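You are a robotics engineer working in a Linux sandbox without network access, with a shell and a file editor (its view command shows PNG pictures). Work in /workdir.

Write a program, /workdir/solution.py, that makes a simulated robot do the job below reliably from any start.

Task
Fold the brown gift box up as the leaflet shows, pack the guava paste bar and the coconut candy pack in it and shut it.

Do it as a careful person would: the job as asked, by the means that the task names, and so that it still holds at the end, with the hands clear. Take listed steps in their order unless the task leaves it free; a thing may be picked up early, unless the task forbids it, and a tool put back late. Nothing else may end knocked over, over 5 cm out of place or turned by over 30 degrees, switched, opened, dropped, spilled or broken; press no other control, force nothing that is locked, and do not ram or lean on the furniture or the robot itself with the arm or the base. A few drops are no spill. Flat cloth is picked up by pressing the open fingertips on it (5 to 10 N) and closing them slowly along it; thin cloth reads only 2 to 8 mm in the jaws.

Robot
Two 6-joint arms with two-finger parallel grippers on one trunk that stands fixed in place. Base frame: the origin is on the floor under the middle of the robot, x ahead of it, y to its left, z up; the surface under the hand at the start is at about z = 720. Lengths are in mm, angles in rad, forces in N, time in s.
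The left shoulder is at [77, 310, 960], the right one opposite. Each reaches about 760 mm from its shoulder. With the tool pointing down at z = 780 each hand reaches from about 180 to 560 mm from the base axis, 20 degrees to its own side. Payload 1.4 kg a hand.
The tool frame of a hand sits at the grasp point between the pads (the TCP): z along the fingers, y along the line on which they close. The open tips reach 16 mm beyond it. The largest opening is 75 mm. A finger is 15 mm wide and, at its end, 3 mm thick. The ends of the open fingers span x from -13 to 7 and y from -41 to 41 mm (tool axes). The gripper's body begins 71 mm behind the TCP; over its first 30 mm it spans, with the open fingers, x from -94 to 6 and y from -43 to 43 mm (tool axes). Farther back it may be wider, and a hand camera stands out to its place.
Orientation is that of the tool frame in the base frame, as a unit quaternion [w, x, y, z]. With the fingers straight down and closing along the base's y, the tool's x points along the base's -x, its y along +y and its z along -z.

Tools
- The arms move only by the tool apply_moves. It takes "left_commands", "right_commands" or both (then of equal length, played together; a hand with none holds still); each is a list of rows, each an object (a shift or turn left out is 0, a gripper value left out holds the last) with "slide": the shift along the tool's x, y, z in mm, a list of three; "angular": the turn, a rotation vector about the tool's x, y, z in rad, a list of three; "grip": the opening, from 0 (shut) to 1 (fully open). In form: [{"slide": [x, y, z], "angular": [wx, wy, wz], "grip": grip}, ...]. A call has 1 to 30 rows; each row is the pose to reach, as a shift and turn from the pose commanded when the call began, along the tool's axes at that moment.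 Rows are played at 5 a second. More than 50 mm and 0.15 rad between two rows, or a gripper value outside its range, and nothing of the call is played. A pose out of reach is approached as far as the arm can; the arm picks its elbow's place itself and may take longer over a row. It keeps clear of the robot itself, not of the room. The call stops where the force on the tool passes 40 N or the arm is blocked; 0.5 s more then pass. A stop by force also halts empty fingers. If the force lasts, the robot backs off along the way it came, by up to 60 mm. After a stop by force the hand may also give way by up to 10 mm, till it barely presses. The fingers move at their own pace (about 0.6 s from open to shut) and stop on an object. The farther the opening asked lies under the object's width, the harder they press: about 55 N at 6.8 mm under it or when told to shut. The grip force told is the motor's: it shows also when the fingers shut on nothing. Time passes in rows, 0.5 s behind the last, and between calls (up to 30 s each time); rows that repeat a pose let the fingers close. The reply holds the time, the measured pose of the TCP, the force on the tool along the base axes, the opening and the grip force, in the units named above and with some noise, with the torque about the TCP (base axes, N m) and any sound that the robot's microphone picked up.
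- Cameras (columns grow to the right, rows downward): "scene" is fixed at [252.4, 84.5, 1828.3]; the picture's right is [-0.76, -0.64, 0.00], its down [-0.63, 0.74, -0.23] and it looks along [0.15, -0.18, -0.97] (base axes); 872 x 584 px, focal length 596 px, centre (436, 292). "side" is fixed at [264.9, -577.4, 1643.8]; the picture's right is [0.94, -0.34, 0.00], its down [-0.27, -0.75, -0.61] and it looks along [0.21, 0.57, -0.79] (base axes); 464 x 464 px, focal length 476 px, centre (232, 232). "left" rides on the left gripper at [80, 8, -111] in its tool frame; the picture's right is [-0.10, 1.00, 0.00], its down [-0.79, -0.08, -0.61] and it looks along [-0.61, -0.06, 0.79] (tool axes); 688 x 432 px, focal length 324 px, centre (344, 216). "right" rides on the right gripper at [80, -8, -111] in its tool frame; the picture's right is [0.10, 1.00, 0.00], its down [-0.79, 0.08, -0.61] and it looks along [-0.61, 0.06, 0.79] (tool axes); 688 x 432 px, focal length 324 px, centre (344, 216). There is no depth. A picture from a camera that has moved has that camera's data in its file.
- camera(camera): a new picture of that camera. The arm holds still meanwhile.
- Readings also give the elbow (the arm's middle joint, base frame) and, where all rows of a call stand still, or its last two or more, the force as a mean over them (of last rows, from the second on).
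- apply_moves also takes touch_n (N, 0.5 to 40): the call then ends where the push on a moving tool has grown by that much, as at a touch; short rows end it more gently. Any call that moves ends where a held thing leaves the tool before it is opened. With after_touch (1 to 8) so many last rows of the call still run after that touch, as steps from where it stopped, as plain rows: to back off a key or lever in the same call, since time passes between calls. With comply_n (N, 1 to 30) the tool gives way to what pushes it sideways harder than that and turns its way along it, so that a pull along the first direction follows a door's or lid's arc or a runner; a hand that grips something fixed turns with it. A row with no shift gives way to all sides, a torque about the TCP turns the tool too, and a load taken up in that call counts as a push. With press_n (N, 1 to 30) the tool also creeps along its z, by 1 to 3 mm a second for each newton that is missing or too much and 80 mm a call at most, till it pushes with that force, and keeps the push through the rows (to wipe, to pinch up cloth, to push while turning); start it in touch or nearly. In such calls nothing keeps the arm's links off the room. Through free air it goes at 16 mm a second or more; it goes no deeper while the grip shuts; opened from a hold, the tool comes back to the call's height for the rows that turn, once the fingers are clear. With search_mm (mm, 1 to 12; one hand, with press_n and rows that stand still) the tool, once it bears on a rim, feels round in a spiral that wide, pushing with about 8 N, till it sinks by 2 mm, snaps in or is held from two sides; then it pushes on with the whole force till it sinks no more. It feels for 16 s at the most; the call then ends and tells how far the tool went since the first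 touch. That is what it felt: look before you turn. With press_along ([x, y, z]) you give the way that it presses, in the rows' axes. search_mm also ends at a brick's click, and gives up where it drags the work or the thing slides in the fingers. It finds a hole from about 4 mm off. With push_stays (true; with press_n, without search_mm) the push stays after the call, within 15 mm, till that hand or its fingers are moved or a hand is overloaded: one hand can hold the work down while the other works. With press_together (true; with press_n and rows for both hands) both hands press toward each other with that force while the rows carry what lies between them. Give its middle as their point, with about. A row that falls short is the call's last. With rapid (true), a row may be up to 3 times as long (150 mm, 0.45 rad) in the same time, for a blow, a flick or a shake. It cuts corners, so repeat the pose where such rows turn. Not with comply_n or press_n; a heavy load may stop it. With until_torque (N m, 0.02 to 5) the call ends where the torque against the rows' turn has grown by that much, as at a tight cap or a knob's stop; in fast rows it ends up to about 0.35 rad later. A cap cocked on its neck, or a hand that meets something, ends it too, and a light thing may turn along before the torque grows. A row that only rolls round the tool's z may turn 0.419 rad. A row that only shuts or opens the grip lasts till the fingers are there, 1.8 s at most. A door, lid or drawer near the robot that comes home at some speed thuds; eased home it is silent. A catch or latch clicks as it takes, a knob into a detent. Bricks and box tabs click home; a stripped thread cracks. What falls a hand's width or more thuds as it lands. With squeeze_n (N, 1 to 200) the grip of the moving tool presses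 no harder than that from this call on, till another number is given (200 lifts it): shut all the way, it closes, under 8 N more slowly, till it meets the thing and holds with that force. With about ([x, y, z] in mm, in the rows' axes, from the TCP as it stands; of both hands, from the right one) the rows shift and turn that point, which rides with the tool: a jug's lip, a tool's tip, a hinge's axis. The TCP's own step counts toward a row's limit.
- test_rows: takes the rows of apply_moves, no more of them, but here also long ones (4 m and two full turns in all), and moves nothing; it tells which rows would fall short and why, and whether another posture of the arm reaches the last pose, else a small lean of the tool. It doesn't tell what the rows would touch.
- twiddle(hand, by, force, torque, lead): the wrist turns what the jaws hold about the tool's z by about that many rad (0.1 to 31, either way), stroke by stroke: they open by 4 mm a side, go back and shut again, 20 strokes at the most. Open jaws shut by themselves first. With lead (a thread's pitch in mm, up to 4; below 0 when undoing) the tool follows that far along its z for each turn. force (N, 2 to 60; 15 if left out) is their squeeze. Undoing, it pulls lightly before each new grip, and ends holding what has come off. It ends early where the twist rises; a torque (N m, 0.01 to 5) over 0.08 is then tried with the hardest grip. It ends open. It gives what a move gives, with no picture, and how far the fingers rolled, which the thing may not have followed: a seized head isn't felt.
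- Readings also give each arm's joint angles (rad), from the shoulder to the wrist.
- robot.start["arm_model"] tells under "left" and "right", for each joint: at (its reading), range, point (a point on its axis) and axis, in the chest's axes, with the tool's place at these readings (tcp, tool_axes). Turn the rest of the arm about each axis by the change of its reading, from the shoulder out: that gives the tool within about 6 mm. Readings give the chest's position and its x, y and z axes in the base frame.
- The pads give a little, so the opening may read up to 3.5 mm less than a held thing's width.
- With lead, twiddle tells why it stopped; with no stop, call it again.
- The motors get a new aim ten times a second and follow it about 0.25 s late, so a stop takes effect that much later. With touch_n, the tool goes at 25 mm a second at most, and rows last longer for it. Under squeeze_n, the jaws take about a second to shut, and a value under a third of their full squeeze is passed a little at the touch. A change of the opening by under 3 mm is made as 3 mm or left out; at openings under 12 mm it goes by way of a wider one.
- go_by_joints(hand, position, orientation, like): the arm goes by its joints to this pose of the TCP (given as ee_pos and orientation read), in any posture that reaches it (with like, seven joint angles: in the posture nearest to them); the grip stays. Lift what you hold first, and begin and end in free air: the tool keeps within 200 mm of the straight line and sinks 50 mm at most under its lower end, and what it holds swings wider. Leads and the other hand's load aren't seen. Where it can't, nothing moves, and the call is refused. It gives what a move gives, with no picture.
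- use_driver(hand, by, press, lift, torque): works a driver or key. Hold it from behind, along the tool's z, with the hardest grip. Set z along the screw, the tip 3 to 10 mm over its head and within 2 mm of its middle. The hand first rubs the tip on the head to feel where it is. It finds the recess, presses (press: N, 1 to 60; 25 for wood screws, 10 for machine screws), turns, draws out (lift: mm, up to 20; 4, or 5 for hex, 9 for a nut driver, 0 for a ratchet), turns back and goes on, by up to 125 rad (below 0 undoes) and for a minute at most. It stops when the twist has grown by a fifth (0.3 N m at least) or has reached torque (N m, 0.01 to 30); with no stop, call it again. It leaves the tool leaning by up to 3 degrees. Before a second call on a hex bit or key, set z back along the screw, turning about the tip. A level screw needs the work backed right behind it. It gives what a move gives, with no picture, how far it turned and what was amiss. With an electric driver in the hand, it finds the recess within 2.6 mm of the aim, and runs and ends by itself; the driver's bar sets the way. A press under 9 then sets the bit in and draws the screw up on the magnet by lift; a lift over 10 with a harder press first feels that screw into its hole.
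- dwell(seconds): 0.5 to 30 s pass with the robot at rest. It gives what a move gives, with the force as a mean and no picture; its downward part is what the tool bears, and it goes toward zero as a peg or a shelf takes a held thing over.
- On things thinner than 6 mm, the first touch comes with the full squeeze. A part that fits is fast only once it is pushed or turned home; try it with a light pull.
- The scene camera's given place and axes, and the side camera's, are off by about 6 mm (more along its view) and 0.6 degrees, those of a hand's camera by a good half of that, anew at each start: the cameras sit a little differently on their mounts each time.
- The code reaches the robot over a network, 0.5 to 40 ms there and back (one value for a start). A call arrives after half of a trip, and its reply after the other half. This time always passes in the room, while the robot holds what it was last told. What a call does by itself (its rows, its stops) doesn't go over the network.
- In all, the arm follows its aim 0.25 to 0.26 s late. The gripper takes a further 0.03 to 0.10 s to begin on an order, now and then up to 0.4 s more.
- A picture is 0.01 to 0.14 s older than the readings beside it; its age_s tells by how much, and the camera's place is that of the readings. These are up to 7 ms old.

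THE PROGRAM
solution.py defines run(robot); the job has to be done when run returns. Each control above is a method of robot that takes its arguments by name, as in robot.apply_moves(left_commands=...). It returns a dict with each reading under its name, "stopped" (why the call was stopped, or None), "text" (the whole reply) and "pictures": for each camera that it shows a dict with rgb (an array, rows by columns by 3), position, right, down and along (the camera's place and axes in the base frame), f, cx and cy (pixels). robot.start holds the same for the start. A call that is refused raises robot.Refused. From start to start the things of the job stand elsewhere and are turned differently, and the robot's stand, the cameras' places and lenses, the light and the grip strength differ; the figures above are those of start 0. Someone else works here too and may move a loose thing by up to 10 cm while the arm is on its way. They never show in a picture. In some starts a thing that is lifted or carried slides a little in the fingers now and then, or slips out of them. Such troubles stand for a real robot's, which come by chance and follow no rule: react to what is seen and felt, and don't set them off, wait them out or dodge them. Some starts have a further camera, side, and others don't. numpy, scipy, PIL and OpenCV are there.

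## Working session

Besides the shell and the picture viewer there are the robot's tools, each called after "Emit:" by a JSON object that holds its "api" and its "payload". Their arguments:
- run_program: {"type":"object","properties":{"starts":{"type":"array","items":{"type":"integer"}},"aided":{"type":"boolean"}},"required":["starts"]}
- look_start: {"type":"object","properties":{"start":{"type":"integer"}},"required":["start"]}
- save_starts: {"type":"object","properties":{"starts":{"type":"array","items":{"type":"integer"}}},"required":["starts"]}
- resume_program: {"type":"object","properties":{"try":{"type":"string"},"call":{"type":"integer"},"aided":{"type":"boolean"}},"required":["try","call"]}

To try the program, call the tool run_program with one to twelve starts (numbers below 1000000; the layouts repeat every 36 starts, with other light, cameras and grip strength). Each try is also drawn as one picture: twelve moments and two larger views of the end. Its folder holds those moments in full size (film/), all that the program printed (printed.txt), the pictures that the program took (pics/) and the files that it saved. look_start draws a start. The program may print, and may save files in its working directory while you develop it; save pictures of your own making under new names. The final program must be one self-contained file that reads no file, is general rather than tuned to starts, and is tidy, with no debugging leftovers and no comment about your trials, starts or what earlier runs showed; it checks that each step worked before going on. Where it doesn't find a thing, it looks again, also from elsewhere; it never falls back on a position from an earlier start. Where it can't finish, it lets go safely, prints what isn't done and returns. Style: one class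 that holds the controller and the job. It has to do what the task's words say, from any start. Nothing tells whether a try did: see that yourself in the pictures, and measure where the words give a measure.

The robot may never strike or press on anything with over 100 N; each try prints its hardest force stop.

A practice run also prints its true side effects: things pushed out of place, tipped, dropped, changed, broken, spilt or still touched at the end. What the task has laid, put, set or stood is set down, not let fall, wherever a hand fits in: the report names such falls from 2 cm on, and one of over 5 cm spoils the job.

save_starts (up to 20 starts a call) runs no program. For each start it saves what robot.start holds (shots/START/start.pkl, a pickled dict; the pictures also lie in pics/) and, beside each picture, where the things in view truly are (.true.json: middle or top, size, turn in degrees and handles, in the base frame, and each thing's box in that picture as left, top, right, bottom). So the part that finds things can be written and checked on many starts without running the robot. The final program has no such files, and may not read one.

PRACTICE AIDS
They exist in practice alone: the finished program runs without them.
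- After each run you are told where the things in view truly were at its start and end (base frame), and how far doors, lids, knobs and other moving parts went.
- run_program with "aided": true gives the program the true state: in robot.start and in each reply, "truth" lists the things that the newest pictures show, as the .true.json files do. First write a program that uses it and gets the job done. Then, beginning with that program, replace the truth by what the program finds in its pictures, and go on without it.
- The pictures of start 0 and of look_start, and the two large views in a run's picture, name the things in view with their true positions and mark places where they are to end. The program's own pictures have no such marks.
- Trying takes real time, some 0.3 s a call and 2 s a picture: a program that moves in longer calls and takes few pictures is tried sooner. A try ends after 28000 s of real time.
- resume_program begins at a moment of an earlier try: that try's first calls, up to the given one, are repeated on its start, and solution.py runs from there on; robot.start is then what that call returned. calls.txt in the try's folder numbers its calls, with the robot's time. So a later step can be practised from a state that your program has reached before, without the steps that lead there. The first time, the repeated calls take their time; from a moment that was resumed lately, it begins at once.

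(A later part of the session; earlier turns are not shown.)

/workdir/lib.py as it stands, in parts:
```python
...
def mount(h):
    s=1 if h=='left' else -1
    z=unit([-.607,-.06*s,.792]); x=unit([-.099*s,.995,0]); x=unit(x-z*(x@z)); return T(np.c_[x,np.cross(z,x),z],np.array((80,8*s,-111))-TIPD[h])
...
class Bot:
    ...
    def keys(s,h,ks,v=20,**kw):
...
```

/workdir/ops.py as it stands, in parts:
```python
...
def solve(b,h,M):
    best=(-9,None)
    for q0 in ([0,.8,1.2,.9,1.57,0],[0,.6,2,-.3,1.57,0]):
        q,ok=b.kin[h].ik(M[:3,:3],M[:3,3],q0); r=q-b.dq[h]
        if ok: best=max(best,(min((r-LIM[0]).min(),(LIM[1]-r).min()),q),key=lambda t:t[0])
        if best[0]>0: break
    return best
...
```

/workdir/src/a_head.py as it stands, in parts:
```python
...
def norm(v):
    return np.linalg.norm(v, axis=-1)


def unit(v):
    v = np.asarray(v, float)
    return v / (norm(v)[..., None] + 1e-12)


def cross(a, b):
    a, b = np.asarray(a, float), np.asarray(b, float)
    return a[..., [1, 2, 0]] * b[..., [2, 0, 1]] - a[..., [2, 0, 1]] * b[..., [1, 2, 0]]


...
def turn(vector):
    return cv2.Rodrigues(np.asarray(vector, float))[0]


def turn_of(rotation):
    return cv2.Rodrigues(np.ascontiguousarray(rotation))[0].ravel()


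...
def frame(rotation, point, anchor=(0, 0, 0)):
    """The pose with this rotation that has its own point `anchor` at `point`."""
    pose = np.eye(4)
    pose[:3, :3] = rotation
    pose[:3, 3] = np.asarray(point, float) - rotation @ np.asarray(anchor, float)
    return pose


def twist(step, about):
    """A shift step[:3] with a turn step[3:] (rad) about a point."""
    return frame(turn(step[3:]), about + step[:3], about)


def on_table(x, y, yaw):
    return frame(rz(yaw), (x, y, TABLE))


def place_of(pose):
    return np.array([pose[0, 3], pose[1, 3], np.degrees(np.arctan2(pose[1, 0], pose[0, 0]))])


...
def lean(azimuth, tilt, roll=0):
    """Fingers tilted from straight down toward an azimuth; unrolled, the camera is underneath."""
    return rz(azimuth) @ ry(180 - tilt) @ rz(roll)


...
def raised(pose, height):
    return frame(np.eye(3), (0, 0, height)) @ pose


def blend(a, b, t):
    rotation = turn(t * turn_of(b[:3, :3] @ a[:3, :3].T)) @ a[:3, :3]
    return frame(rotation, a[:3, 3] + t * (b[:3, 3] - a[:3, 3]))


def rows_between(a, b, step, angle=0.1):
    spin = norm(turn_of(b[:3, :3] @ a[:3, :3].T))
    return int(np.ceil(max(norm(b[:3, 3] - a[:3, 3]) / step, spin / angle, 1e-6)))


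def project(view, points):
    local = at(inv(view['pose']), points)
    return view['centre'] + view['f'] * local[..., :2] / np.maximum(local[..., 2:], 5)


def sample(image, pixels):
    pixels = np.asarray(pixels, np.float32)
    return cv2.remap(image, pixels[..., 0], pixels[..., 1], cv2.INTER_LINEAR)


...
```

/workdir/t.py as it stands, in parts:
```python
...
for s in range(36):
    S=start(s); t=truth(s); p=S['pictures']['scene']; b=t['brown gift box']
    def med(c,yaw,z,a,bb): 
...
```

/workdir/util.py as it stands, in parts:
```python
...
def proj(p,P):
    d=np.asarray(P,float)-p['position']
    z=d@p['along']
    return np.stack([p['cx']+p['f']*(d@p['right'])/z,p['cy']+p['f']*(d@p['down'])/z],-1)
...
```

```bash
cd /workdir; cat > src/b_arm.py <<'E'
    def __init__(self, robot):
        self.robot = robot
        self.arm, self.mount, self.error, self.q, self.aim_q = {}, {}, {}, {}, {}
        self.reading, self.sent, self.pose, self.aim = {}, {}, {}, {}
        for hand in HANDS:
            model = robot.start['arm_model'][hand]
            chest = np.array(robot.start['chest position'], float).round()
            tool = np.array(model['tool_axes'], float)
            self.arm[hand] = dict(
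                at=np.array(model['at'])[JOINTS], points=np.array(model['point'])[JOINTS] + chest,
                axes=unit(np.array(model['axis'])[JOINTS]),
                tool=frame(axes(tool[2], tool[1]), chest + model['tcp']))
            s = -SIGN[hand]
            along = unit((-0.607, -0.06 * s, 0.792))
            self.mount[hand] = frame(axes(along, cross(along, (-0.099 * s, 0.995, 0))), (80, 8 * s, -111))
            self.error[hand] = np.zeros(18)
        self.width = {hand: OPEN for hand in HANDS}
        self.fixed = {name: np.eye(4) for name in ('scene', 'side') if name in robot.start['pictures']}
        self.things = {}
        self.table = None
        self.grasp = None
        self.clicks = 0
        self.take(robot.start, reset=True)

    # ---- The arms' geometry. error: 6 joint offsets, a twist of the base, a twist of the camera.

    def chain(self, hand, q, nominal=False):
        """The tool's pose, and a point and the axis of each joint."""
        arm = self.arm[hand]
        pose = np.eye(4) if nominal else twist(self.error[hand][6:12], arm['points'][0])
        rotation, shift = pose[:3, :3], pose[:3, 3]
        points, directions = np.empty((6, 3)), np.empty((6, 3))
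        for i, (point, axis) in enumerate(zip(arm['points'], arm['axes'])):
            points[i], directions[i] = rotation @ point + shift, rotation @ axis
            rotation = rotation @ turn(axis * (q[i] - arm['at'][i]))
            shift = points[i] - rotation @ point
        return frame(rotation, shift) @ arm['tool'], points, directions

    def ik(self, hand, pose, q=None, nominal=False):
        """Joint angles for a pose, and their least distance from a limit (below 0: out of reach)."""
        q = np.array(self.aim_q[hand] if q is None else q, float)
        for _ in range(30):
            now, points, directions = self.chain(hand, q, nominal)
            miss = np.r_[pose[:3, 3] - now[:3, 3], 200 * turn_of(pose[:3, :3] @ now[:3, :3].T)]
            if np.abs(miss).max() < 0.05:
                read = q - self.error[hand][:6]
                return q, min((read - LOWER).min(), (UPPER - read).min())
            jacobian = np.c_[cross(directions, now[:3, 3] - points), 200 * directions]
            step = np.linalg.solve(jacobian @ jacobian.T + 25 * np.eye(6), jacobian @ miss)
            q += step * min(1, 0.4 / np.abs(step).max())
        return q, -1.0

    def posture(self, hand, pose):
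        best = self.ik(hand, pose, POSTURES[0])
        return best if best[1] > 0 else max(best, self.ik(hand, pose, POSTURES[1]), key=lambda r: r[1])

    def droop(self, hand, q):
        """How far the true joint angles lie from those that are read."""
        pose, points, directions = self.chain(hand, q, nominal=True)
        centres = np.array([points[0], *(points[1:5] + points[2:6]) / 2, at(pose, (-44, 0, -95))])
        torques = [directions[i] @ cross(LINK_WEIGHT[i:] @ (centres[i:] - points[i]), (0, 0, -1))
                   for i in range(6)]
        return self.error[hand][:6] + SAG * torques

    def true_joints(self, hand, reading):
        guess = np.array(self.last[f'{hand}_joint angles'])[JOINTS]
        q = self.ik(hand, reading, guess, nominal=True)[0]
        return q + self.droop(hand, q)

    def as_read(self, hand, q):
        read = q - self.droop(hand, q - self.error[hand][:6])
        return self.chain(hand, read, nominal=True)[0]

    def balls(self, hand, q, width):
        """Balls round the hand (first) and the arm."""
        pose, points, _ = self.chain(hand, q)
        parts = [HAND_BALLS] + [FINGER_BALLS * (1, s, 1, 1) + (0, s * width / 2, 0, 0) for s in (1, -1)]
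        parts = [np.c_[at(pose, part[:, :3]), part[:, 3]] for part in parts]
        for a, b, count in ((points[4], points[3], 3), (points[3], points[2], 7), (points[2], points[1], 7)):
            parts.append(np.c_[np.linspace(a, b, count), np.full(count, 44)])
        return np.vstack(parts)

    def headroom(self, hand, q, width):
        """The hand's least distance from the trunk and the leaflet."""
        balls = self.balls(hand, q, width)[:-14]
        x, y, z, radius = balls.T
        foot, low, high = self.table['leaflet']
        slope = (foot - x) * 0.83 + (z - TABLE) * 0.55
        outside = np.maximum.reduce([slope, low - y, y - high, z - TABLE - 290])
        return min((x - radius).min() - TRUNK, (outside - radius).min())

    def clearance(self, hand, q, width):
        """The arm's least distance from anything."""
        balls = self.balls(hand, q, width)
        other = self.balls(OTHER[hand], self.aim_q[OTHER[hand]], self.width[OTHER[hand]])
        gaps = [(norm(balls[:, None, :3] - other[:, :3]) - balls[:, 3:] - other[:, 3]).min(),
                (balls[:, 2] - balls[:, 3]).min() - TABLE, self.headroom(hand, q, width)]
        for thing in self.things.values():
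            if not thing.get('held'):
                gaps.append((self.distance(thing, balls[:, :3]) - balls[:, 3]).min())
        return min(gaps)

    def reachable(self, hand, poses, width=OPEN):
        """The poses' worst margin, in mm; 200 mm count as one radian to a joint's limit."""
        worst = np.inf
        for pose in poses:
            q, margin = self.posture(hand, pose)
            if margin < 0:
                return 200 * margin - 100
            worst = min(worst, 200 * margin, self.headroom(hand, q, width))
        return worst

    # ---- Motion. A key is (pose, opening) or (pose, opening, least number of rows).

    def take(self, reply, reset=False):
        if 'left_ee_pos' in reply:
            self.last = reply
            for hand in HANDS:
                w, *vector = reply[f'{hand}_orientation']
                rotation = turn(2 * np.arctan2(norm(vector), w) * unit(vector))
                self.reading[hand] = frame(rotation, reply[f'{hand}_ee_pos'])
            if reset:
                self.sent = dict(self.reading)
            self.update_poses()
        return reply

    def update_poses(self):
        for hand in HANDS:
            self.q[hand] = self.true_joints(hand, self.reading[hand])
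            self.aim_q[hand] = self.true_joints(hand, self.sent[hand])
            self.pose[hand] = self.chain(hand, self.q[hand])[0]
            self.aim[hand] = self.chain(hand, self.aim_q[hand])[0]

    def opening(self, hand):
        return self.last[f'{hand}_width']

    def wait(self, seconds):
        self.take(self.robot.dwell(seconds=seconds))

    def play(self, paths, **options):
        """Plays, for each hand, a list of (pose, opening), one for each row."""
        while True:
            commands, count = {}, min(30, len(next(iter(paths.values()))))
            for hand, path in paths.items():
                q, origin, rows = self.aim_q[hand], inv(self.sent[hand]), []
                for pose, width in path[:count]:
                    q = self.ik(hand, pose, q)[0]
                    self.sent[hand] = self.as_read(hand, q)
                    step = origin @ self.sent[hand]
                    rows.append(dict(slide=step[:3, 3].tolist(), angular=turn_of(step[:3, :3]).tolist(),
                                     grip=float(np.clip(width / OPEN, 0, 1))))
                commands[f'{hand}_commands'] = rows
                self.width[hand] = path[count - 1][1]
            idle = {hand: [(self.aim[hand], self.width[hand])] for hand in HANDS if hand not in paths
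                    and norm(self.aim[hand][:3, 3] - self.pose[hand][:3, 3]) > 8}
            try:
                reply = self.robot.apply_moves(**commands, **options)
            except self.robot.Refused as refusal:
                for hand in paths:
                    self.sent[hand] = self.as_read(hand, self.aim_q[hand])
                raise RuntimeError(f'a move was refused: {refusal}')
            text, options = reply['text'], {}
            self.clicks += 'click' in text
            halted = bool(reply['stopped']) or 'out of reach' in text
            self.take(reply, reset=halted)
            if halted and 'left the tool' not in text:
                raise RuntimeError(f'a move was stopped: {reply["stopped"] or "out of reach"}')
            if halted:
                count = max(1, int(text.split('stopped in row ')[1].split()[0]) - 1)
                paths = self.rejoin({**idle, **{hand: path[count:] for hand, path in paths.items()}}, paths)
            else:
                paths = {hand: path[count:] for hand, path in paths.items()}
            if not all(paths.values()):
                return

    def rejoin(self, rests, paths):
        """Leads the hands from where a stop left them back onto the rest of their paths."""
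        rests = {hand: rest or paths[hand][-1:] for hand, rest in rests.items()}
        lead = max(rows_between(self.aim[hand], rest[0][0], 40, 0.12) for hand, rest in rests.items())
        length = max(map(len, rests.values()))
        return {hand: [(blend(self.aim[hand], rest[0][0], i / lead), rest[0][1]) for i in range(1, lead)]
                + rest + rest[-1:] * (length - len(rest)) for hand, rest in rests.items()}

    def move_hands(self, keys, step=20, **options):
        """Moves the hands in straight lines from key to key, by `step` mm a row at most."""
        paths, poses = {hand: [] for hand in keys}, dict(self.aim)
        for stage in zip(*keys.values()):
            rows = max(max([rows_between(poses[hand], key[0], step), *key[2:]])
                       for hand, key in zip(keys, stage))
            for hand, (pose, width, *_) in zip(keys, stage):
                paths[hand] += [(blend(poses[hand], pose, (i + 1) / rows), width) for i in range(rows)]
                poses[hand] = pose
        self.play(paths, **options)

    def move(self, hand, *keys, step=20, **options):
        self.move_hands({hand: keys}, step, **options)

    def track(self, hand, *keys, gain=0.6, step=8):
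        """Goes from key to key, each time making up for a share of the joints' give so far."""
        for pose, *rest in keys:
            give = gain * (self.aim_q[hand] - self.q[hand])
            self.move(hand, (self.chain(hand, self.ik(hand, pose)[0] + give)[0], *rest), step=step)

    def pushing(self, hand, pose, force, point=TIP):
        """The pose to ask for, so that the hand stands at `pose` and exerts the force there."""
        q = self.ik(hand, pose)[0]
        _, points, directions = self.chain(hand, q)
        return self.chain(hand, q + cross(directions, at(pose, point) - points) @ force / STIFFNESS)[0]

    def bearing(self, hand, pose, weight, point=TIP):
        return self.pushing(hand, pose, np.array([0, 0, -weight]), point)

    def joint_path(self, hand, postures):
        path = [self.aim_q[hand]]
        for goal in postures:
            start, rows = path[-1], 1 + int(np.abs(goal - path[-1]).max() / 0.25)
            while True:
                part = np.linspace(start, goal, rows + 1)
                poses = [self.chain(hand, q)[0] for q in part]
                if all(rows_between(a, b, 42, 0.13) == 1 for a, b in zip(poses, poses[1:])):
                    break
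                rows += 1 + rows // 8
            path += list(part[1:])
        return path

    def route(self, hand, pose, width):
        """A way by the joints through free air, direct or with a detour upward."""
        goal, margin = self.posture(hand, pose)
        if margin < 0:
            raise RuntimeError('a pose is out of reach')
        size = max(width, self.width[hand])
        enough = min(18, *(self.clearance(hand, q, size) - 2 for q in (self.aim_q[hand], goal)))
        here, rest = self.aim[hand], self.rest_pose(hand)
        best = -np.inf, None
        for detour in ([], [raised(pose, 60)], [raised(here, 60)], [raised(here, 70), raised(pose, 70)],
                       [rest], [raised(here, 70), rest, raised(pose, 70)],
                       [raised(here, 130), raised(pose, 130)]):
            postures = [self.posture(hand, via) for via in detour]
            if all(margin > 0.03 for _, margin in postures):
                path = self.joint_path(hand, [q for q, _ in postures] + [goal])
                room = min(self.clearance(hand, q, size) for q in path)
                if room > best[0]:
                    best = room, path
                if room >= enough:
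                    break
        return [(self.chain(hand, q)[0], width) for q in best[1][1:] + [goal]]

    def travel(self, hand, pose, width):
        self.play({hand: self.route(hand, pose, width)})

    def rest_pose(self, hand, wide=False):
        """Beside the work, with the camera on it; `wide`: out of the scene camera's way."""
        s = -SIGN[hand]
        if wide:
            return frame(lean(0, 15), (285, s * 500, 930), TIP)
        return frame(lean(-s * 90, 20, -s * 90), (380, s * 300, 900), TIP)

    def withdraw(self, *hands, wide=False):
        """Takes the hands to their rest poses."""
        routes = {hand: self.route(hand, self.rest_pose(hand, wide), OPEN) for hand in hands
                  if rows_between(self.aim[hand], self.rest_pose(hand, wide), 15) > 1}
        if routes:
            length = max(map(len, routes.values()))
            self.play({hand: way + way[-1:] * (length - len(way)) for hand, way in routes.items()})

E
cat > src/c_vision.py <<'E'
    # ---- Vision. A thing is a dict with its shape, its pose on the table and its creases' angles.

    def frames(self, thing):
        """The pose of each panel, as a map from the flat blank's coordinates."""
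        shape, poses = thing['shape'], {}
        for name, (parent, point, (x, y), _) in shape['panels'].items():
            if parent is None:
                poses[name] = thing['pose'] @ frame(np.eye(3), (0, 0, shape['half']))
            else:
                rotation = turn(np.radians(thing['angles'][name]) * np.array([y, -x, 0]))
                poses[name] = poses[parent] @ frame(rotation, (*point, 0), (*point, 0))
        return np.array(list(poses.values()))

    @staticmethod
    def inside(shape, local):
        """How far points (panel, point, xy) lie outside their panels' outlines."""
        planes = shape['planes']
        return (local[..., :2] @ planes[:, :, :2].transpose(0, 2, 1) + planes[:, None, :, 2]).max(-1)

    def distance(self, thing, points):
        poses = self.frames(thing)
        local = (points - poses[:, None, :3, 3]) @ poses[:, :3, :3]
        beside = np.maximum(self.inside(thing['shape'], local), 0)
        return np.hypot(beside, np.maximum(np.abs(local[..., 2]) - thing['shape']['half'], 0)).min(0)

    def view(self, camera):
        """Takes a picture and prepares it for fitting."""
        return self.prepare(camera, self.take(self.robot.camera(camera=camera))['pictures'][camera])

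    def prepare(self, camera, picture):
        rgb = cv2.GaussianBlur(picture['rgb'].astype(np.float32), (0, 0), 0.9)
        log = np.log(rgb + 8)
        warm, green = log[..., 0] - log[..., 2], log[..., 1] - (log[..., 0] + log[..., 2]) / 2
        light = log.mean(-1)
        blue = warm < np.percentile(warm, 20)
        level = np.median(light[blue])

        def ramp(value, low, high):
            return np.clip((value - low) / (high - low), 0, 1)

        plain = ramp(np.abs(green - 0.03), 0.17, 0.09)
        table = ramp(warm, 0.0, -0.13) * plain
        card = ramp(warm, 0.2, 0.4) * plain
        red, teal = ramp(green, -0.07, -0.15), ramp(green, 0.09, 0.15) * ramp(warm, 0.25, 0.1)
        white = ramp(light - level, 0.2, 0.4) * ramp(np.abs(warm - 0.08), 0.28, 0.18)
        evidence = {'box': card - np.maximum.reduce([table, red, teal, 0.5 * white]), 'table': table}
        for name, own, other in zip(PACKS, (red, teal), (teal, red)):
            evidence[name] = np.maximum(own, 0.6 * white) - np.maximum.reduce([table, other, card])
        scale = cv2.blur(rgb.mean(-1), (7, 7))[..., None] + 15
        if camera in HANDS:
            pose = self.camera_pose(camera, self.pose[camera])
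        else:
            pose = self.fixed[camera] @ frame(
                axes(picture['along'], np.array(picture['down'], float)), picture['position'])
        balls = np.vstack([self.balls(hand, self.q[hand], self.opening(hand)) for hand in HANDS])
        balls = balls[norm(balls[:, :3] - pose[:3, 3]) > balls[:, 3] + 30]
        return dict(camera=camera, pose=pose, f=picture['f'], log=log, evidence=evidence, balls=balls,
                    centre=np.array([picture['cx'], picture['cy']]) - 0.5,
                    slopes=[np.gradient(rgb, axis=axis) / scale for axis in (1, 0)])

    def camera_pose(self, hand, pose):
        return pose @ twist(self.error[hand][12:], TIP) @ self.mount[hand]

    @staticmethod
    def hidden(view, points):
        """Whether an arm stands between the camera and each point."""
        eye = view['pose'][:3, 3]
        centres, radii = view['balls'][:, :3] - eye, view['balls'][:, 3]
        along = unit(points - eye) @ centres.T
        miss = (centres ** 2).sum(1) - along ** 2
        return ((miss < (radii + 2) ** 2) & (along > 0) & (along < norm(points - eye)[:, None] + radii)).any(1)

    def edges(self, view, thing):
        """The points of the thing's edges that the camera should see, and their normals in the picture."""
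        shape, poses, eye = thing['shape'], self.frames(thing), view['pose'][:3, 3]
        owner = shape['owner']
        rotations = poses[owner, :3, :3]
        points = np.einsum('nij,nj->ni', rotations, shape['points']) + poses[owner, :3, 3]
        outward, face = np.einsum('nij,nj->ni', rotations, shape['normals']), rotations[:, :, 2]
        across = unit(cross(cross(face, outward), points - eye))
        across *= np.sign((across * outward).sum(1))[:, None]
        points += shape['half'] * np.sign((across * face).sum(1))[:, None] * face
        pixels = project(view, points)
        depth = (points - eye) @ view['pose'][:3, 2]
        keep = (depth > 40) & (np.abs(pixels - view['centre']) < view['centre'] - 5).all(1)
        keep[keep] = ~self.hidden(view, points[keep])
        owner, points, across, face, pixels, depth = (v[keep] for v in (owner, points, across, face, pixels, depth))
        origin = ((eye - poses[:, None, :3, 3]) @ poses[:, :3, :3])

        def first_hit(offset):
            rays = points + across * (offset * depth / view['f'] + 0.5)[:, None] - eye
            local = rays @ poses[:, :3, :3]
            reach = -origin[..., 2] / (local[..., 2] + 1e-9)
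            hit = (reach > 0) & (self.inside(shape, origin + reach[..., None] * local) <= 0)
            hit[owner, np.arange(len(owner))] = False
            gap = np.where(hit, (reach - 1) * norm(rays), np.inf)
            return gap.min(0), gap.argmin(0)

        (near, behind), (far, _) = first_hit(2), first_hit(6)
        free = np.isinf(near) & np.isinf(far)
        parallel = np.abs((face * poses[behind, :3, 2]).sum(1)) > 0.85
        inner = np.isfinite(near) & (near > -6) & ~(parallel & (near < 10))
        keep = (free | inner) & (first_hit(-1)[0] > -8)
        normals = unit(across @ view['pose'][:3, :2])
        return dict(owner=owner[keep], points=points[keep], pixels=pixels[keep], normals=normals[keep],
                    free=free[keep])

    @staticmethod
    def contrast(view, name, edges, offsets):
        """How much each edge point, shifted by each offset along its normal, looks like an edge."""
        normal = edges['normals'][:, None]
        spots = edges['pixels'][:, None] + offsets[:, None] * normal
        gx, gy = (sample(slope, spots) for slope in view['slopes'])
        nx, ny = normal[..., :1], normal[..., 1:]
        strength = norm(gx * nx + gy * ny) - 0.7 * norm(gx * ny - gy * nx)
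        within, beyond = (sample(view['evidence'][name], spots + s * normal) for s in (-2.5, 2.5))
        fits = np.where(edges['free'][:, None], (within - beyond) / 1.2, np.minimum(within, beyond) + 0.4)
        return np.maximum(strength, 0) * np.clip(fits, 0, 1)

    def fit(self, views, name, thing, spread, ranges, shift=(0, 0), slack=None):
        """Moves the thing, its creases and the cameras till its edges lie on those in the pictures.

        spread: how far each crease's angle may be off; shift: the same for the thing's place (mm,
        degrees); slack: the same for each view's camera. Returns the thing, and for each view the
        camera's pose, the pictures' weight on that pose and the number of edge points found.
        """
        shape = thing['shape']
        slack = slack or [(1e-3, 1e-3)] * len(views)
        creases = [shape['names'].index(crease) for crease in spread]
        sigma = np.r_[shift[0], shift[0], np.radians([shift[1], *spread.values()]),
                      np.repeat(np.array(slack) * (1, np.pi / 180), 3)] + 1e-6
        first, x = 3 + len(spread), np.zeros(len(sigma))
        pivot = thing['pose'][:3, 3]

        def state():
            angles = {crease: thing['angles'][crease] + d for crease, d in zip(spread, np.degrees(x[3:]))}
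            pose = twist(np.r_[x[:2], 0, 0, 0, x[2]], pivot) @ thing['pose']
            cameras = [twist(step, view['pose'][:3, 3] + 130 * view['pose'][:3, 2]) @ view['pose']
                       for step, view in zip(x[first:].reshape(-1, 6), views)]
            return {**thing, 'pose': pose, 'angles': {**thing['angles'], **angles}}, cameras

        for reach in ranges:
            now, cameras = state()
            poses, rows, misses, weights, counts = self.frames(now), [], [], [], []
            for i, (view, camera) in enumerate(zip(views, cameras)):
                view = {**view, 'pose': camera}
                edges = self.edges(view, now)
                counts.append(0)
                if len(edges['free']) < 5:
                    continue
                offsets = np.arange(-reach - 1.5, reach + 1.6, 0.5)
                strength = self.contrast(view, name, edges, offsets)
                best = (strength * (1 - 0.6 * (offsets / (reach + 2)) ** 2)).argmax(1)
                peak = strength[np.arange(len(best)), best]
                share = np.maximum(strength - 0.6 * peak[:, None], 0) * (np.abs(offsets - offsets[best, None]) < 2.1)
                weight = np.clip((peak - 0.02) / 0.05, 0, 1) * np.where(edges['free'], 1, 0.3 * (reach < 7))
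                local = at(inv(camera), edges['points'])
                normal = edges['normals']
                pull = np.c_[normal, -(normal * local[:, :2]).sum(1) / local[:, 2]] @ camera[:3, :3].T
                pull *= view['f'] / local[:, 2:]
                row = np.zeros((len(pull), len(x)))
                row[:, :2], row[:, 2] = pull[:, :2], cross(edges['points'] - pivot, pull)[:, 2]
                for column, k in enumerate(creases, 3):
                    _, point, (dx, dy), _ = shape['panels'][shape['names'][k]]
                    moment = cross(edges['points'] - at(poses[k], (*point, 0)), pull)
                    row[:, column] = moment @ poses[k, :3, :3] @ (dy, -dx, 0) * shape['moves'][edges['owner'], k]
                centre = camera[:3, 3] + 130 * camera[:3, 2]
                row[:, first + 6 * i:first + 6 * i + 6] = -np.c_[pull, cross(edges['points'] - centre, pull)]
                rows.append(row)
                misses.append(share @ offsets / (share.sum(1) + 1e-9))
                weights.append(weight)
                counts[-1] = int((weight * (np.abs(misses[-1]) < 1.5)).sum())
            if not rows:
                normal_matrix = np.zeros((len(x), len(x)))
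                break
            jacobian, miss, weight = np.vstack(rows), np.concatenate(misses), np.concatenate(weights)
            step = np.zeros(len(x))
            for _ in range(6):
                robust = weight / (1 + ((miss - jacobian @ step) / (0.5 + reach / 5)) ** 2) / (2 + reach)
                normal_matrix = jacobian.T @ (robust[:, None] * jacobian)
                step = np.linalg.solve(normal_matrix + np.diag(sigma ** -2.0),
                                       jacobian.T @ (robust * miss) - x / sigma ** 2)
            x += step
        now, cameras = state()
        blocks = [normal_matrix[k:k + 6, k:k + 6] for k in range(first, len(x), 6)]
        return now, list(zip(cameras, blocks, counts))

    def plan_view(self, view, name, height=0.0):
        """A layer of evidence as seen on a level plane, on the table's map; 0 where an arm hides it."""
        points = np.dstack([MAP, np.full(MAP.shape[:2], TABLE + height)])
        layer = sample(view['evidence'][name], project(view, points))
        layer[(points - view['pose'][:3, 3]) @ view['pose'][:3, 2] < 30] = 0
        return layer * ~self.hidden(view, points.reshape(-1, 3)).reshape(layer.shape)

    def search(self, view, name, thing, yaws, allowed=None):
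        """Looks for the thing all over the table; returns its best pose and how well that matches."""
        height = 2 * thing['shape']['half']
        layer, eye = self.plan_view(view, name, height), view['pose'][:3, 3]
        if allowed is not None:
            layer = np.where(allowed, layer, np.minimum(layer, 0))
        size = 76 if name == 'box' else 22
        layer = cv2.copyMakeBorder(layer.astype(np.float32), *[size] * 4, cv2.BORDER_CONSTANT, value=0)
        x, y, _ = place_of(thing['pose'])
        best = -1.0, thing['pose']
        for yaw in yaws:
            mask = np.zeros((2 * size + 1,) * 2, np.uint8)
            poses = self.frames({**thing, 'pose': on_table(x, y, yaw)})
            for pose, (*_, outline) in zip(poses, thing['shape']['panels'].values()):
                rays = at(pose, np.c_[outline, np.full(len(outline), thing['shape']['half'])]) - eye
                shadow = (eye + rays * (TABLE + height - eye[2]) / rays[:, 2:])[:, :2] - (x, y)
                cv2.fillPoly(mask, [np.round((shadow[:, ::-1] / CELL + size) * 4).astype(np.int32)], 1, shift=2)
            rim = cv2.dilate(mask, np.ones((9, 9), np.uint8)) - mask
            template = (mask - 0.6 * rim).astype(np.float32)
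            score = cv2.matchTemplate(layer, template / np.abs(template).sum(), cv2.TM_CCORR)
            spot = np.unravel_index(score.argmax(), score.shape)
            if score[spot] > best[0]:
                best = score[spot], on_table(*MAP[spot], yaw)
        return best[1], best[0]

    def survey(self, view):
        """Finds the table's edges and the foot of the leaflet."""
        blue = self.plan_view(view, 'table') > 0.5
        bright = sample(view['log'].mean(-1), project(view, np.dstack([MAP, np.full(blue.shape, TABLE)])))
        blue &= bright > np.median(bright[blue]) - 0.5
        blue = cv2.morphologyEx(blue.astype(np.uint8), cv2.MORPH_OPEN, np.ones((4, 4), np.uint8)) > 0
        xs, ys = MAP[:, 0, 0], MAP[0, :, 1]
        front = xs[np.argmax(blue[:, np.abs(ys) < 450].mean(1) > 0.15)]
        sideways = ys[blue[(xs > front) & (xs < front + 300)].mean(0) > 0.15]
        points = np.c_[MAP.reshape(-1, 2), np.full(blue.size, TABLE)]
        covered = np.zeros(blue.size, bool)
        for thing in self.things.values():
            near = norm(points - thing['pose'][:3, 3]) < 300
            covered[near] |= self.distance(thing, points[near]) < 14
        covered = (covered | self.hidden(view, points)).reshape(blue.shape)
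        rest = ~blue & ~covered & (bright > np.median(bright[blue]) - 0.4) & (MAP[..., 0] > front + 380)
        rest &= (MAP[..., 0] < front + 560) & (np.abs(MAP[..., 1]) < 400)
        rest = cv2.morphologyEx(rest.astype(np.uint8), cv2.MORPH_OPEN, np.ones((5, 5), np.uint8))
        count, labels, stats, _ = cv2.connectedComponentsWithStats(rest)
        leaflet = front + 430, -330, 330
        if count > 1 and stats[1:, 4].max() > 600:
            cells = MAP[labels == 1 + stats[1:, 4].argmax()]
            foot = np.percentile(cells[:, 0], 0.5)
            low = cells[cells[:, 0] < foot + 90, 1]
            leaflet = foot, min(low.min(), low.max() - 440), max(low.max(), low.min() + 440)
        self.table = dict(front=front, right=sideways.min(), left=sideways.max(), leaflet=leaflet)

E
cat > build.py <<'E'
import glob
src=''.join(open(f).read() for f in sorted(glob.glob('/workdir/src/*.py')))
open('/workdir/job.py','w').write(src)
E
python3 build.py; python3 -c "
import util; S=util.start(0); print([k for k in S]); print(S['pictures']['scene'].keys(), type(S['pictures']['scene']['along']))"
```

```text
['stopped', 'text', 'time', 'left_ee_pos', 'left_orientation', 'left_ft_force', 'left_moment', 'left_width', 'left_grasp_force', 'left_joint angles', 'left_elbow', 'right_ee_pos', 'right_orientation', 'right_ft_force', 'right_moment', 'right_width', 'right_grasp_force', 'right_joint angles', 'right_elbow', 'chest position', 'chest axes', 'pictures', 'arm_model']
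dict_keys(['position', 'right', 'down', 'along', 'f', 'cx', 'cy', 'age_s', 'rgb']) <class 'numpy.ndarray'>
```

```bash
cd /workdir; ls; ls src; wc -l src/*.py *.py; cat build.py
```

```text
__pycache__
box.py
build.py
cal.py
cal2.py
cal3.py
cal4.py
ck
dry.py
fake.py
geo.py
job.py
kin.py
lib.py
old
ops.py
pics
reach.py
runs
sh.sh
sh2.sh
shots
show.py
solution.py
src
start0
summ.py
t.py
tips.py
util.py
v
a_head.py
b_arm.py
c_vision.py
   219 src/a_head.py
   265 src/b_arm.py
   246 src/c_vision.py
    76 box.py
     3 build.py
     9 cal.py
    30 cal2.py
    33 cal3.py
    36 cal4.py
    33 dry.py
    10 fake.py
    57 geo.py
   730 job.py
    29 kin.py
   202 lib.py
   282 ops.py
    16 reach.py
    11 show.py
    10 solution.py
     9 summ.py
    13 t.py
    44 tips.py
    26 util.py
  2389 total
import glob
src=''.join(open(f).read() for f in sorted(glob.glob('/workdir/src/*.py')))
open('/workdir/job.py','w').write(src)
```

```bash
cd /workdir; cat src/a_head.py
```

```text
"""Folds the roll-end gift box, packs the two sweets in it and shuts it.

Box frame: origin under the middle of the floor, x along the box toward its right side wall,
y toward the lid, z up. Lengths are in mm, forces in N, and angles in degrees unless they
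are joint angles.
"""
import cv2
import numpy as np
from scipy.optimize import minimize

TABLE = 720.0
HANDS = ('left', 'right')
SIGN = {'left': -1, 'right': 1}
OTHER = {'left': 'right', 'right': 'left'}
TIP = np.array([0.0, 0.0, 15.0])
OPEN = 75.0
TRUNK = 175.0

JOINTS = [0, 1, 3, 4, 5, 6]
LOWER = np.array([-2.5, -1.45, 0.42, -1.5, 0.1, -2.0])
UPPER = np.array([2.9, 2.0, 2.95, 1.5, 3.04, 2.0])
STIFFNESS = np.array([80, 80, 80, 10, 10, 10]) * 1000.0
LINK_WEIGHT = np.array([0, 1.47, 0.98, 0.47, 0.4, 0.7]) * 9.81
SAG = np.radians([0, 0.05, 0.19, 0.6, 0.5, 0]) / 1000
POSTURES = ([0, 0.8, 1.2, 0.9, 1.57, 0], [0, 0.6, 2.0, -0.3, 1.57, 0])

# Balls (x, y, z, radius) that enclose the gripper's body and camera, and one finger.
HAND_BALLS = np.array(
    [(x, y, -70, 14) for x in (-82, -56, -31, -6) for y in (-30, 0, 30)]
    + [(-44, 0, z, 33) for z in (-105, -135, -166)]
    + [(-90, 0, -166, 40), (10, 0, -120, 12), (35, 0, -120, 12), (58, 0, -120, 12),
       (83, 0, -119, 24)], float)
FINGER_BALLS = np.array(
    [(0, 1, 11, 4), (-2, 2, 3, 6), (-12, 2, -4, 7), (-2, 3, -8, 7), (-24, 3, -16, 8),
     (-6, 4, -22, 9), (-38, 4, -28, 9), (-20, 5, -32, 10), (-6, 8, -44, 11), (-32, 8, -46, 12),
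     (-58, 8, -46, 12)], float)

PACKS = {'guava paste bar': (110.0, 48.0, 20.0), 'coconut candy pack': (118.0, 50.0, 18.0)}


def box_panels():
    """name -> (parent, a point of its crease, direction away from it, outline), all laid flat."""
    panels = {
        'floor': (None, (0, 0), (0, 1), [(-88, -51.5), (88, -51.5), (88, 51.5), (-88, 51.5)]),
        'front': ('floor', (0, -51.5), (0, -1), [(-85, -51.5), (-85, -114), (85, -114), (85, -51.5)]),
        'back': ('floor', (0, 51.5), (0, 1), [(85, 51.5), (85, 114.5), (-85, 114.5), (-85, 51.5)]),
        'lid': ('back', (0, 114.5), (0, 1),
                [(76.5, 114.5), (76.5, 213.5), (-76.5, 213.5), (-76.5, 114.5)]),
        'tuck': ('lid', (0, 213.5), (0, 1),
                 [(72.5, 213.5), (72.5, 252), (69, 263), (62, 269.5), (54, 271.5), (-54, 271.5),
                  (-62, 269.5), (-69, 263), (-72.5, 252), (-72.5, 213.5)])}
    sides = {
        'outer': ('floor', 88, [(88, -52.7), (151, -52.7), (151, 52.7), (88, 52.7)]),
        'strip': ('outer', 151, [(151, -48.5), (158, -48.5), (158, 48.5), (151, 48.5)]),
        'inner': ('strip', 158, [(158, -48.3), (217.5, -45.3), (217.5, 45.3), (158, 48.3)]),
        'front ear': ('front', 85, [(85, -111.7), (106, -110.7), (131.5, -96), (131.5, -58),
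                                    (128, -54.5), (85, -54.5)]),
        'back ear': ('back', 85, [(85, 54.5), (128, 54.5), (131.5, 58), (131.5, 96), (106, 110.7),
                                  (85, 111.7)]),
        'wing': ('lid', 76.5, [(76.5, 116.7), (90, 120.5), (104, 129.7), (117.7, 143.3),
                               (130, 159.5), (130, 188), (76.5, 206.7)])}
    for name, (parent, crease, outline) in sides.items():
        for side, s in SIGN.items():
            panels[f'{side} {name}'] = (f'{side} {parent}' if parent in sides else parent,
                                        (s * crease, 0), (s, 0), [(s * x, y) for x, y in outline][::s])
    return panels


def make_shape(panels, thickness):
    """Adds to the panels what the fitting needs: points along their edges and their half-planes."""
    names = list(panels)
    owner, points, normals = [], [], []
    planes = np.zeros((len(names), 10, 3))
    moves = np.eye(len(names), dtype=bool)
    for k, (parent, _, _, outline) in enumerate(panels.values()):
        if parent:
            moves[k] |= moves[names.index(parent)]
        corners = np.array(outline, float)
        for j, (a, b) in enumerate(zip(corners, np.roll(corners, -1, 0))):
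            normal = unit([b[1] - a[1], a[0] - b[0]])
            planes[k, j] = *normal, -normal @ a
            count = max(1, int(norm(b - a) / 5))
            for i in range(count):
                owner.append(k)
                points.append((*(a + (i + 0.5) / count * (b - a)), 0))
                normals.append((*normal, 0))
    return dict(panels=panels, names=names, half=thickness / 2, planes=planes, moves=moves,
                owner=np.array(owner), points=np.array(points), normals=np.array(normals))


def norm(v):
    return np.linalg.norm(v, axis=-1)


def unit(v):
    v = np.asarray(v, float)
    return v / (norm(v)[..., None] + 1e-12)


def cross(a, b):
    a, b = np.asarray(a, float), np.asarray(b, float)
    return a[..., [1, 2, 0]] * b[..., [2, 0, 1]] - a[..., [2, 0, 1]] * b[..., [1, 2, 0]]


def wrap(angle):
    return (angle + 180) % 360 - 180


def cos_sin(angle):
    return np.array([np.cos(np.radians(angle)), np.sin(np.radians(angle))])


def turn(vector):
    return cv2.Rodrigues(np.asarray(vector, float))[0]


def turn_of(rotation):
    return cv2.Rodrigues(np.ascontiguousarray(rotation))[0].ravel()


def rx(angle):
    return turn((np.radians(angle), 0, 0))


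def ry(angle):
    return turn((0, np.radians(angle), 0))


def rz(angle):
    return turn((0, 0, np.radians(angle)))


def frame(rotation, point, anchor=(0, 0, 0)):
    """The pose with this rotation that has its own point `anchor` at `point`."""
    pose = np.eye(4)
    pose[:3, :3] = rotation
    pose[:3, 3] = np.asarray(point, float) - rotation @ np.asarray(anchor, float)
    return pose


def twist(step, about):
    """A shift step[:3] with a turn step[3:] (rad) about a point."""
    return frame(turn(step[3:]), about + step[:3], about)


def on_table(x, y, yaw):
    return frame(rz(yaw), (x, y, TABLE))


def place_of(pose):
    return np.array([pose[0, 3], pose[1, 3], np.degrees(np.arctan2(pose[1, 0], pose[0, 0]))])


def at(pose, points):
    return np.asarray(points, float) @ pose[:3, :3].T + pose[:3, 3]


def inv(pose):
    return frame(pose[:3, :3].T, (0, 0, 0), pose[:3, 3])


def axes(z, y):
    z = unit(z)
    y = unit(y - z * (z @ y))
    return np.c_[cross(y, z), y, z]


def lean(azimuth, tilt, roll=0):
    """Fingers tilted from straight down toward an azimuth; unrolled, the camera is underneath."""
    return rz(azimuth) @ ry(180 - tilt) @ rz(roll)


def finger(side, width):
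    """The tip of the finger on the given side of the tool's y."""
    return TIP + (0, side * width / 2, 0)


def backed(pose, distance):
    return pose @ frame(np.eye(3), (0, 0, -distance))


def raised(pose, height):
    return frame(np.eye(3), (0, 0, height)) @ pose


def blend(a, b, t):
    rotation = turn(t * turn_of(b[:3, :3] @ a[:3, :3].T)) @ a[:3, :3]
    return frame(rotation, a[:3, 3] + t * (b[:3, 3] - a[:3, 3]))


def rows_between(a, b, step, angle=0.1):
    spin = norm(turn_of(b[:3, :3] @ a[:3, :3].T))
    return int(np.ceil(max(norm(b[:3, 3] - a[:3, 3]) / step, spin / angle, 1e-6)))


def project(view, points):
    local = at(inv(view['pose']), points)
    return view['centre'] + view['f'] * local[..., :2] / np.maximum(local[..., 2:], 5)


def sample(image, pixels):
    pixels = np.asarray(pixels, np.float32)
    return cv2.remap(image, pixels[..., 0], pixels[..., 1], cv2.INTER_LINEAR)


BOX = make_shape(box_panels(), 3.0)
SHAPES = {'box': BOX}
for _name, (_l, _w, _h) in PACKS.items():
    _outline = np.array([(-1, -1), (1, -1), (1, 1), (-1, 1)]) * (_l / 2, _w / 2)
    SHAPES[_name] = make_shape({'floor': (None, (0, 0), (0, 1), _outline)}, _h)

# The map of the table: cell size, and x and y of each cell.
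CELL = 4.0
MAP = np.stack(np.meshgrid(np.arange(40, 1000, CELL), np.arange(-760, 760, CELL), indexing='ij'), -1)


class GiftBoxJob:
    """The controller of both arms, the vision and the job."""
```

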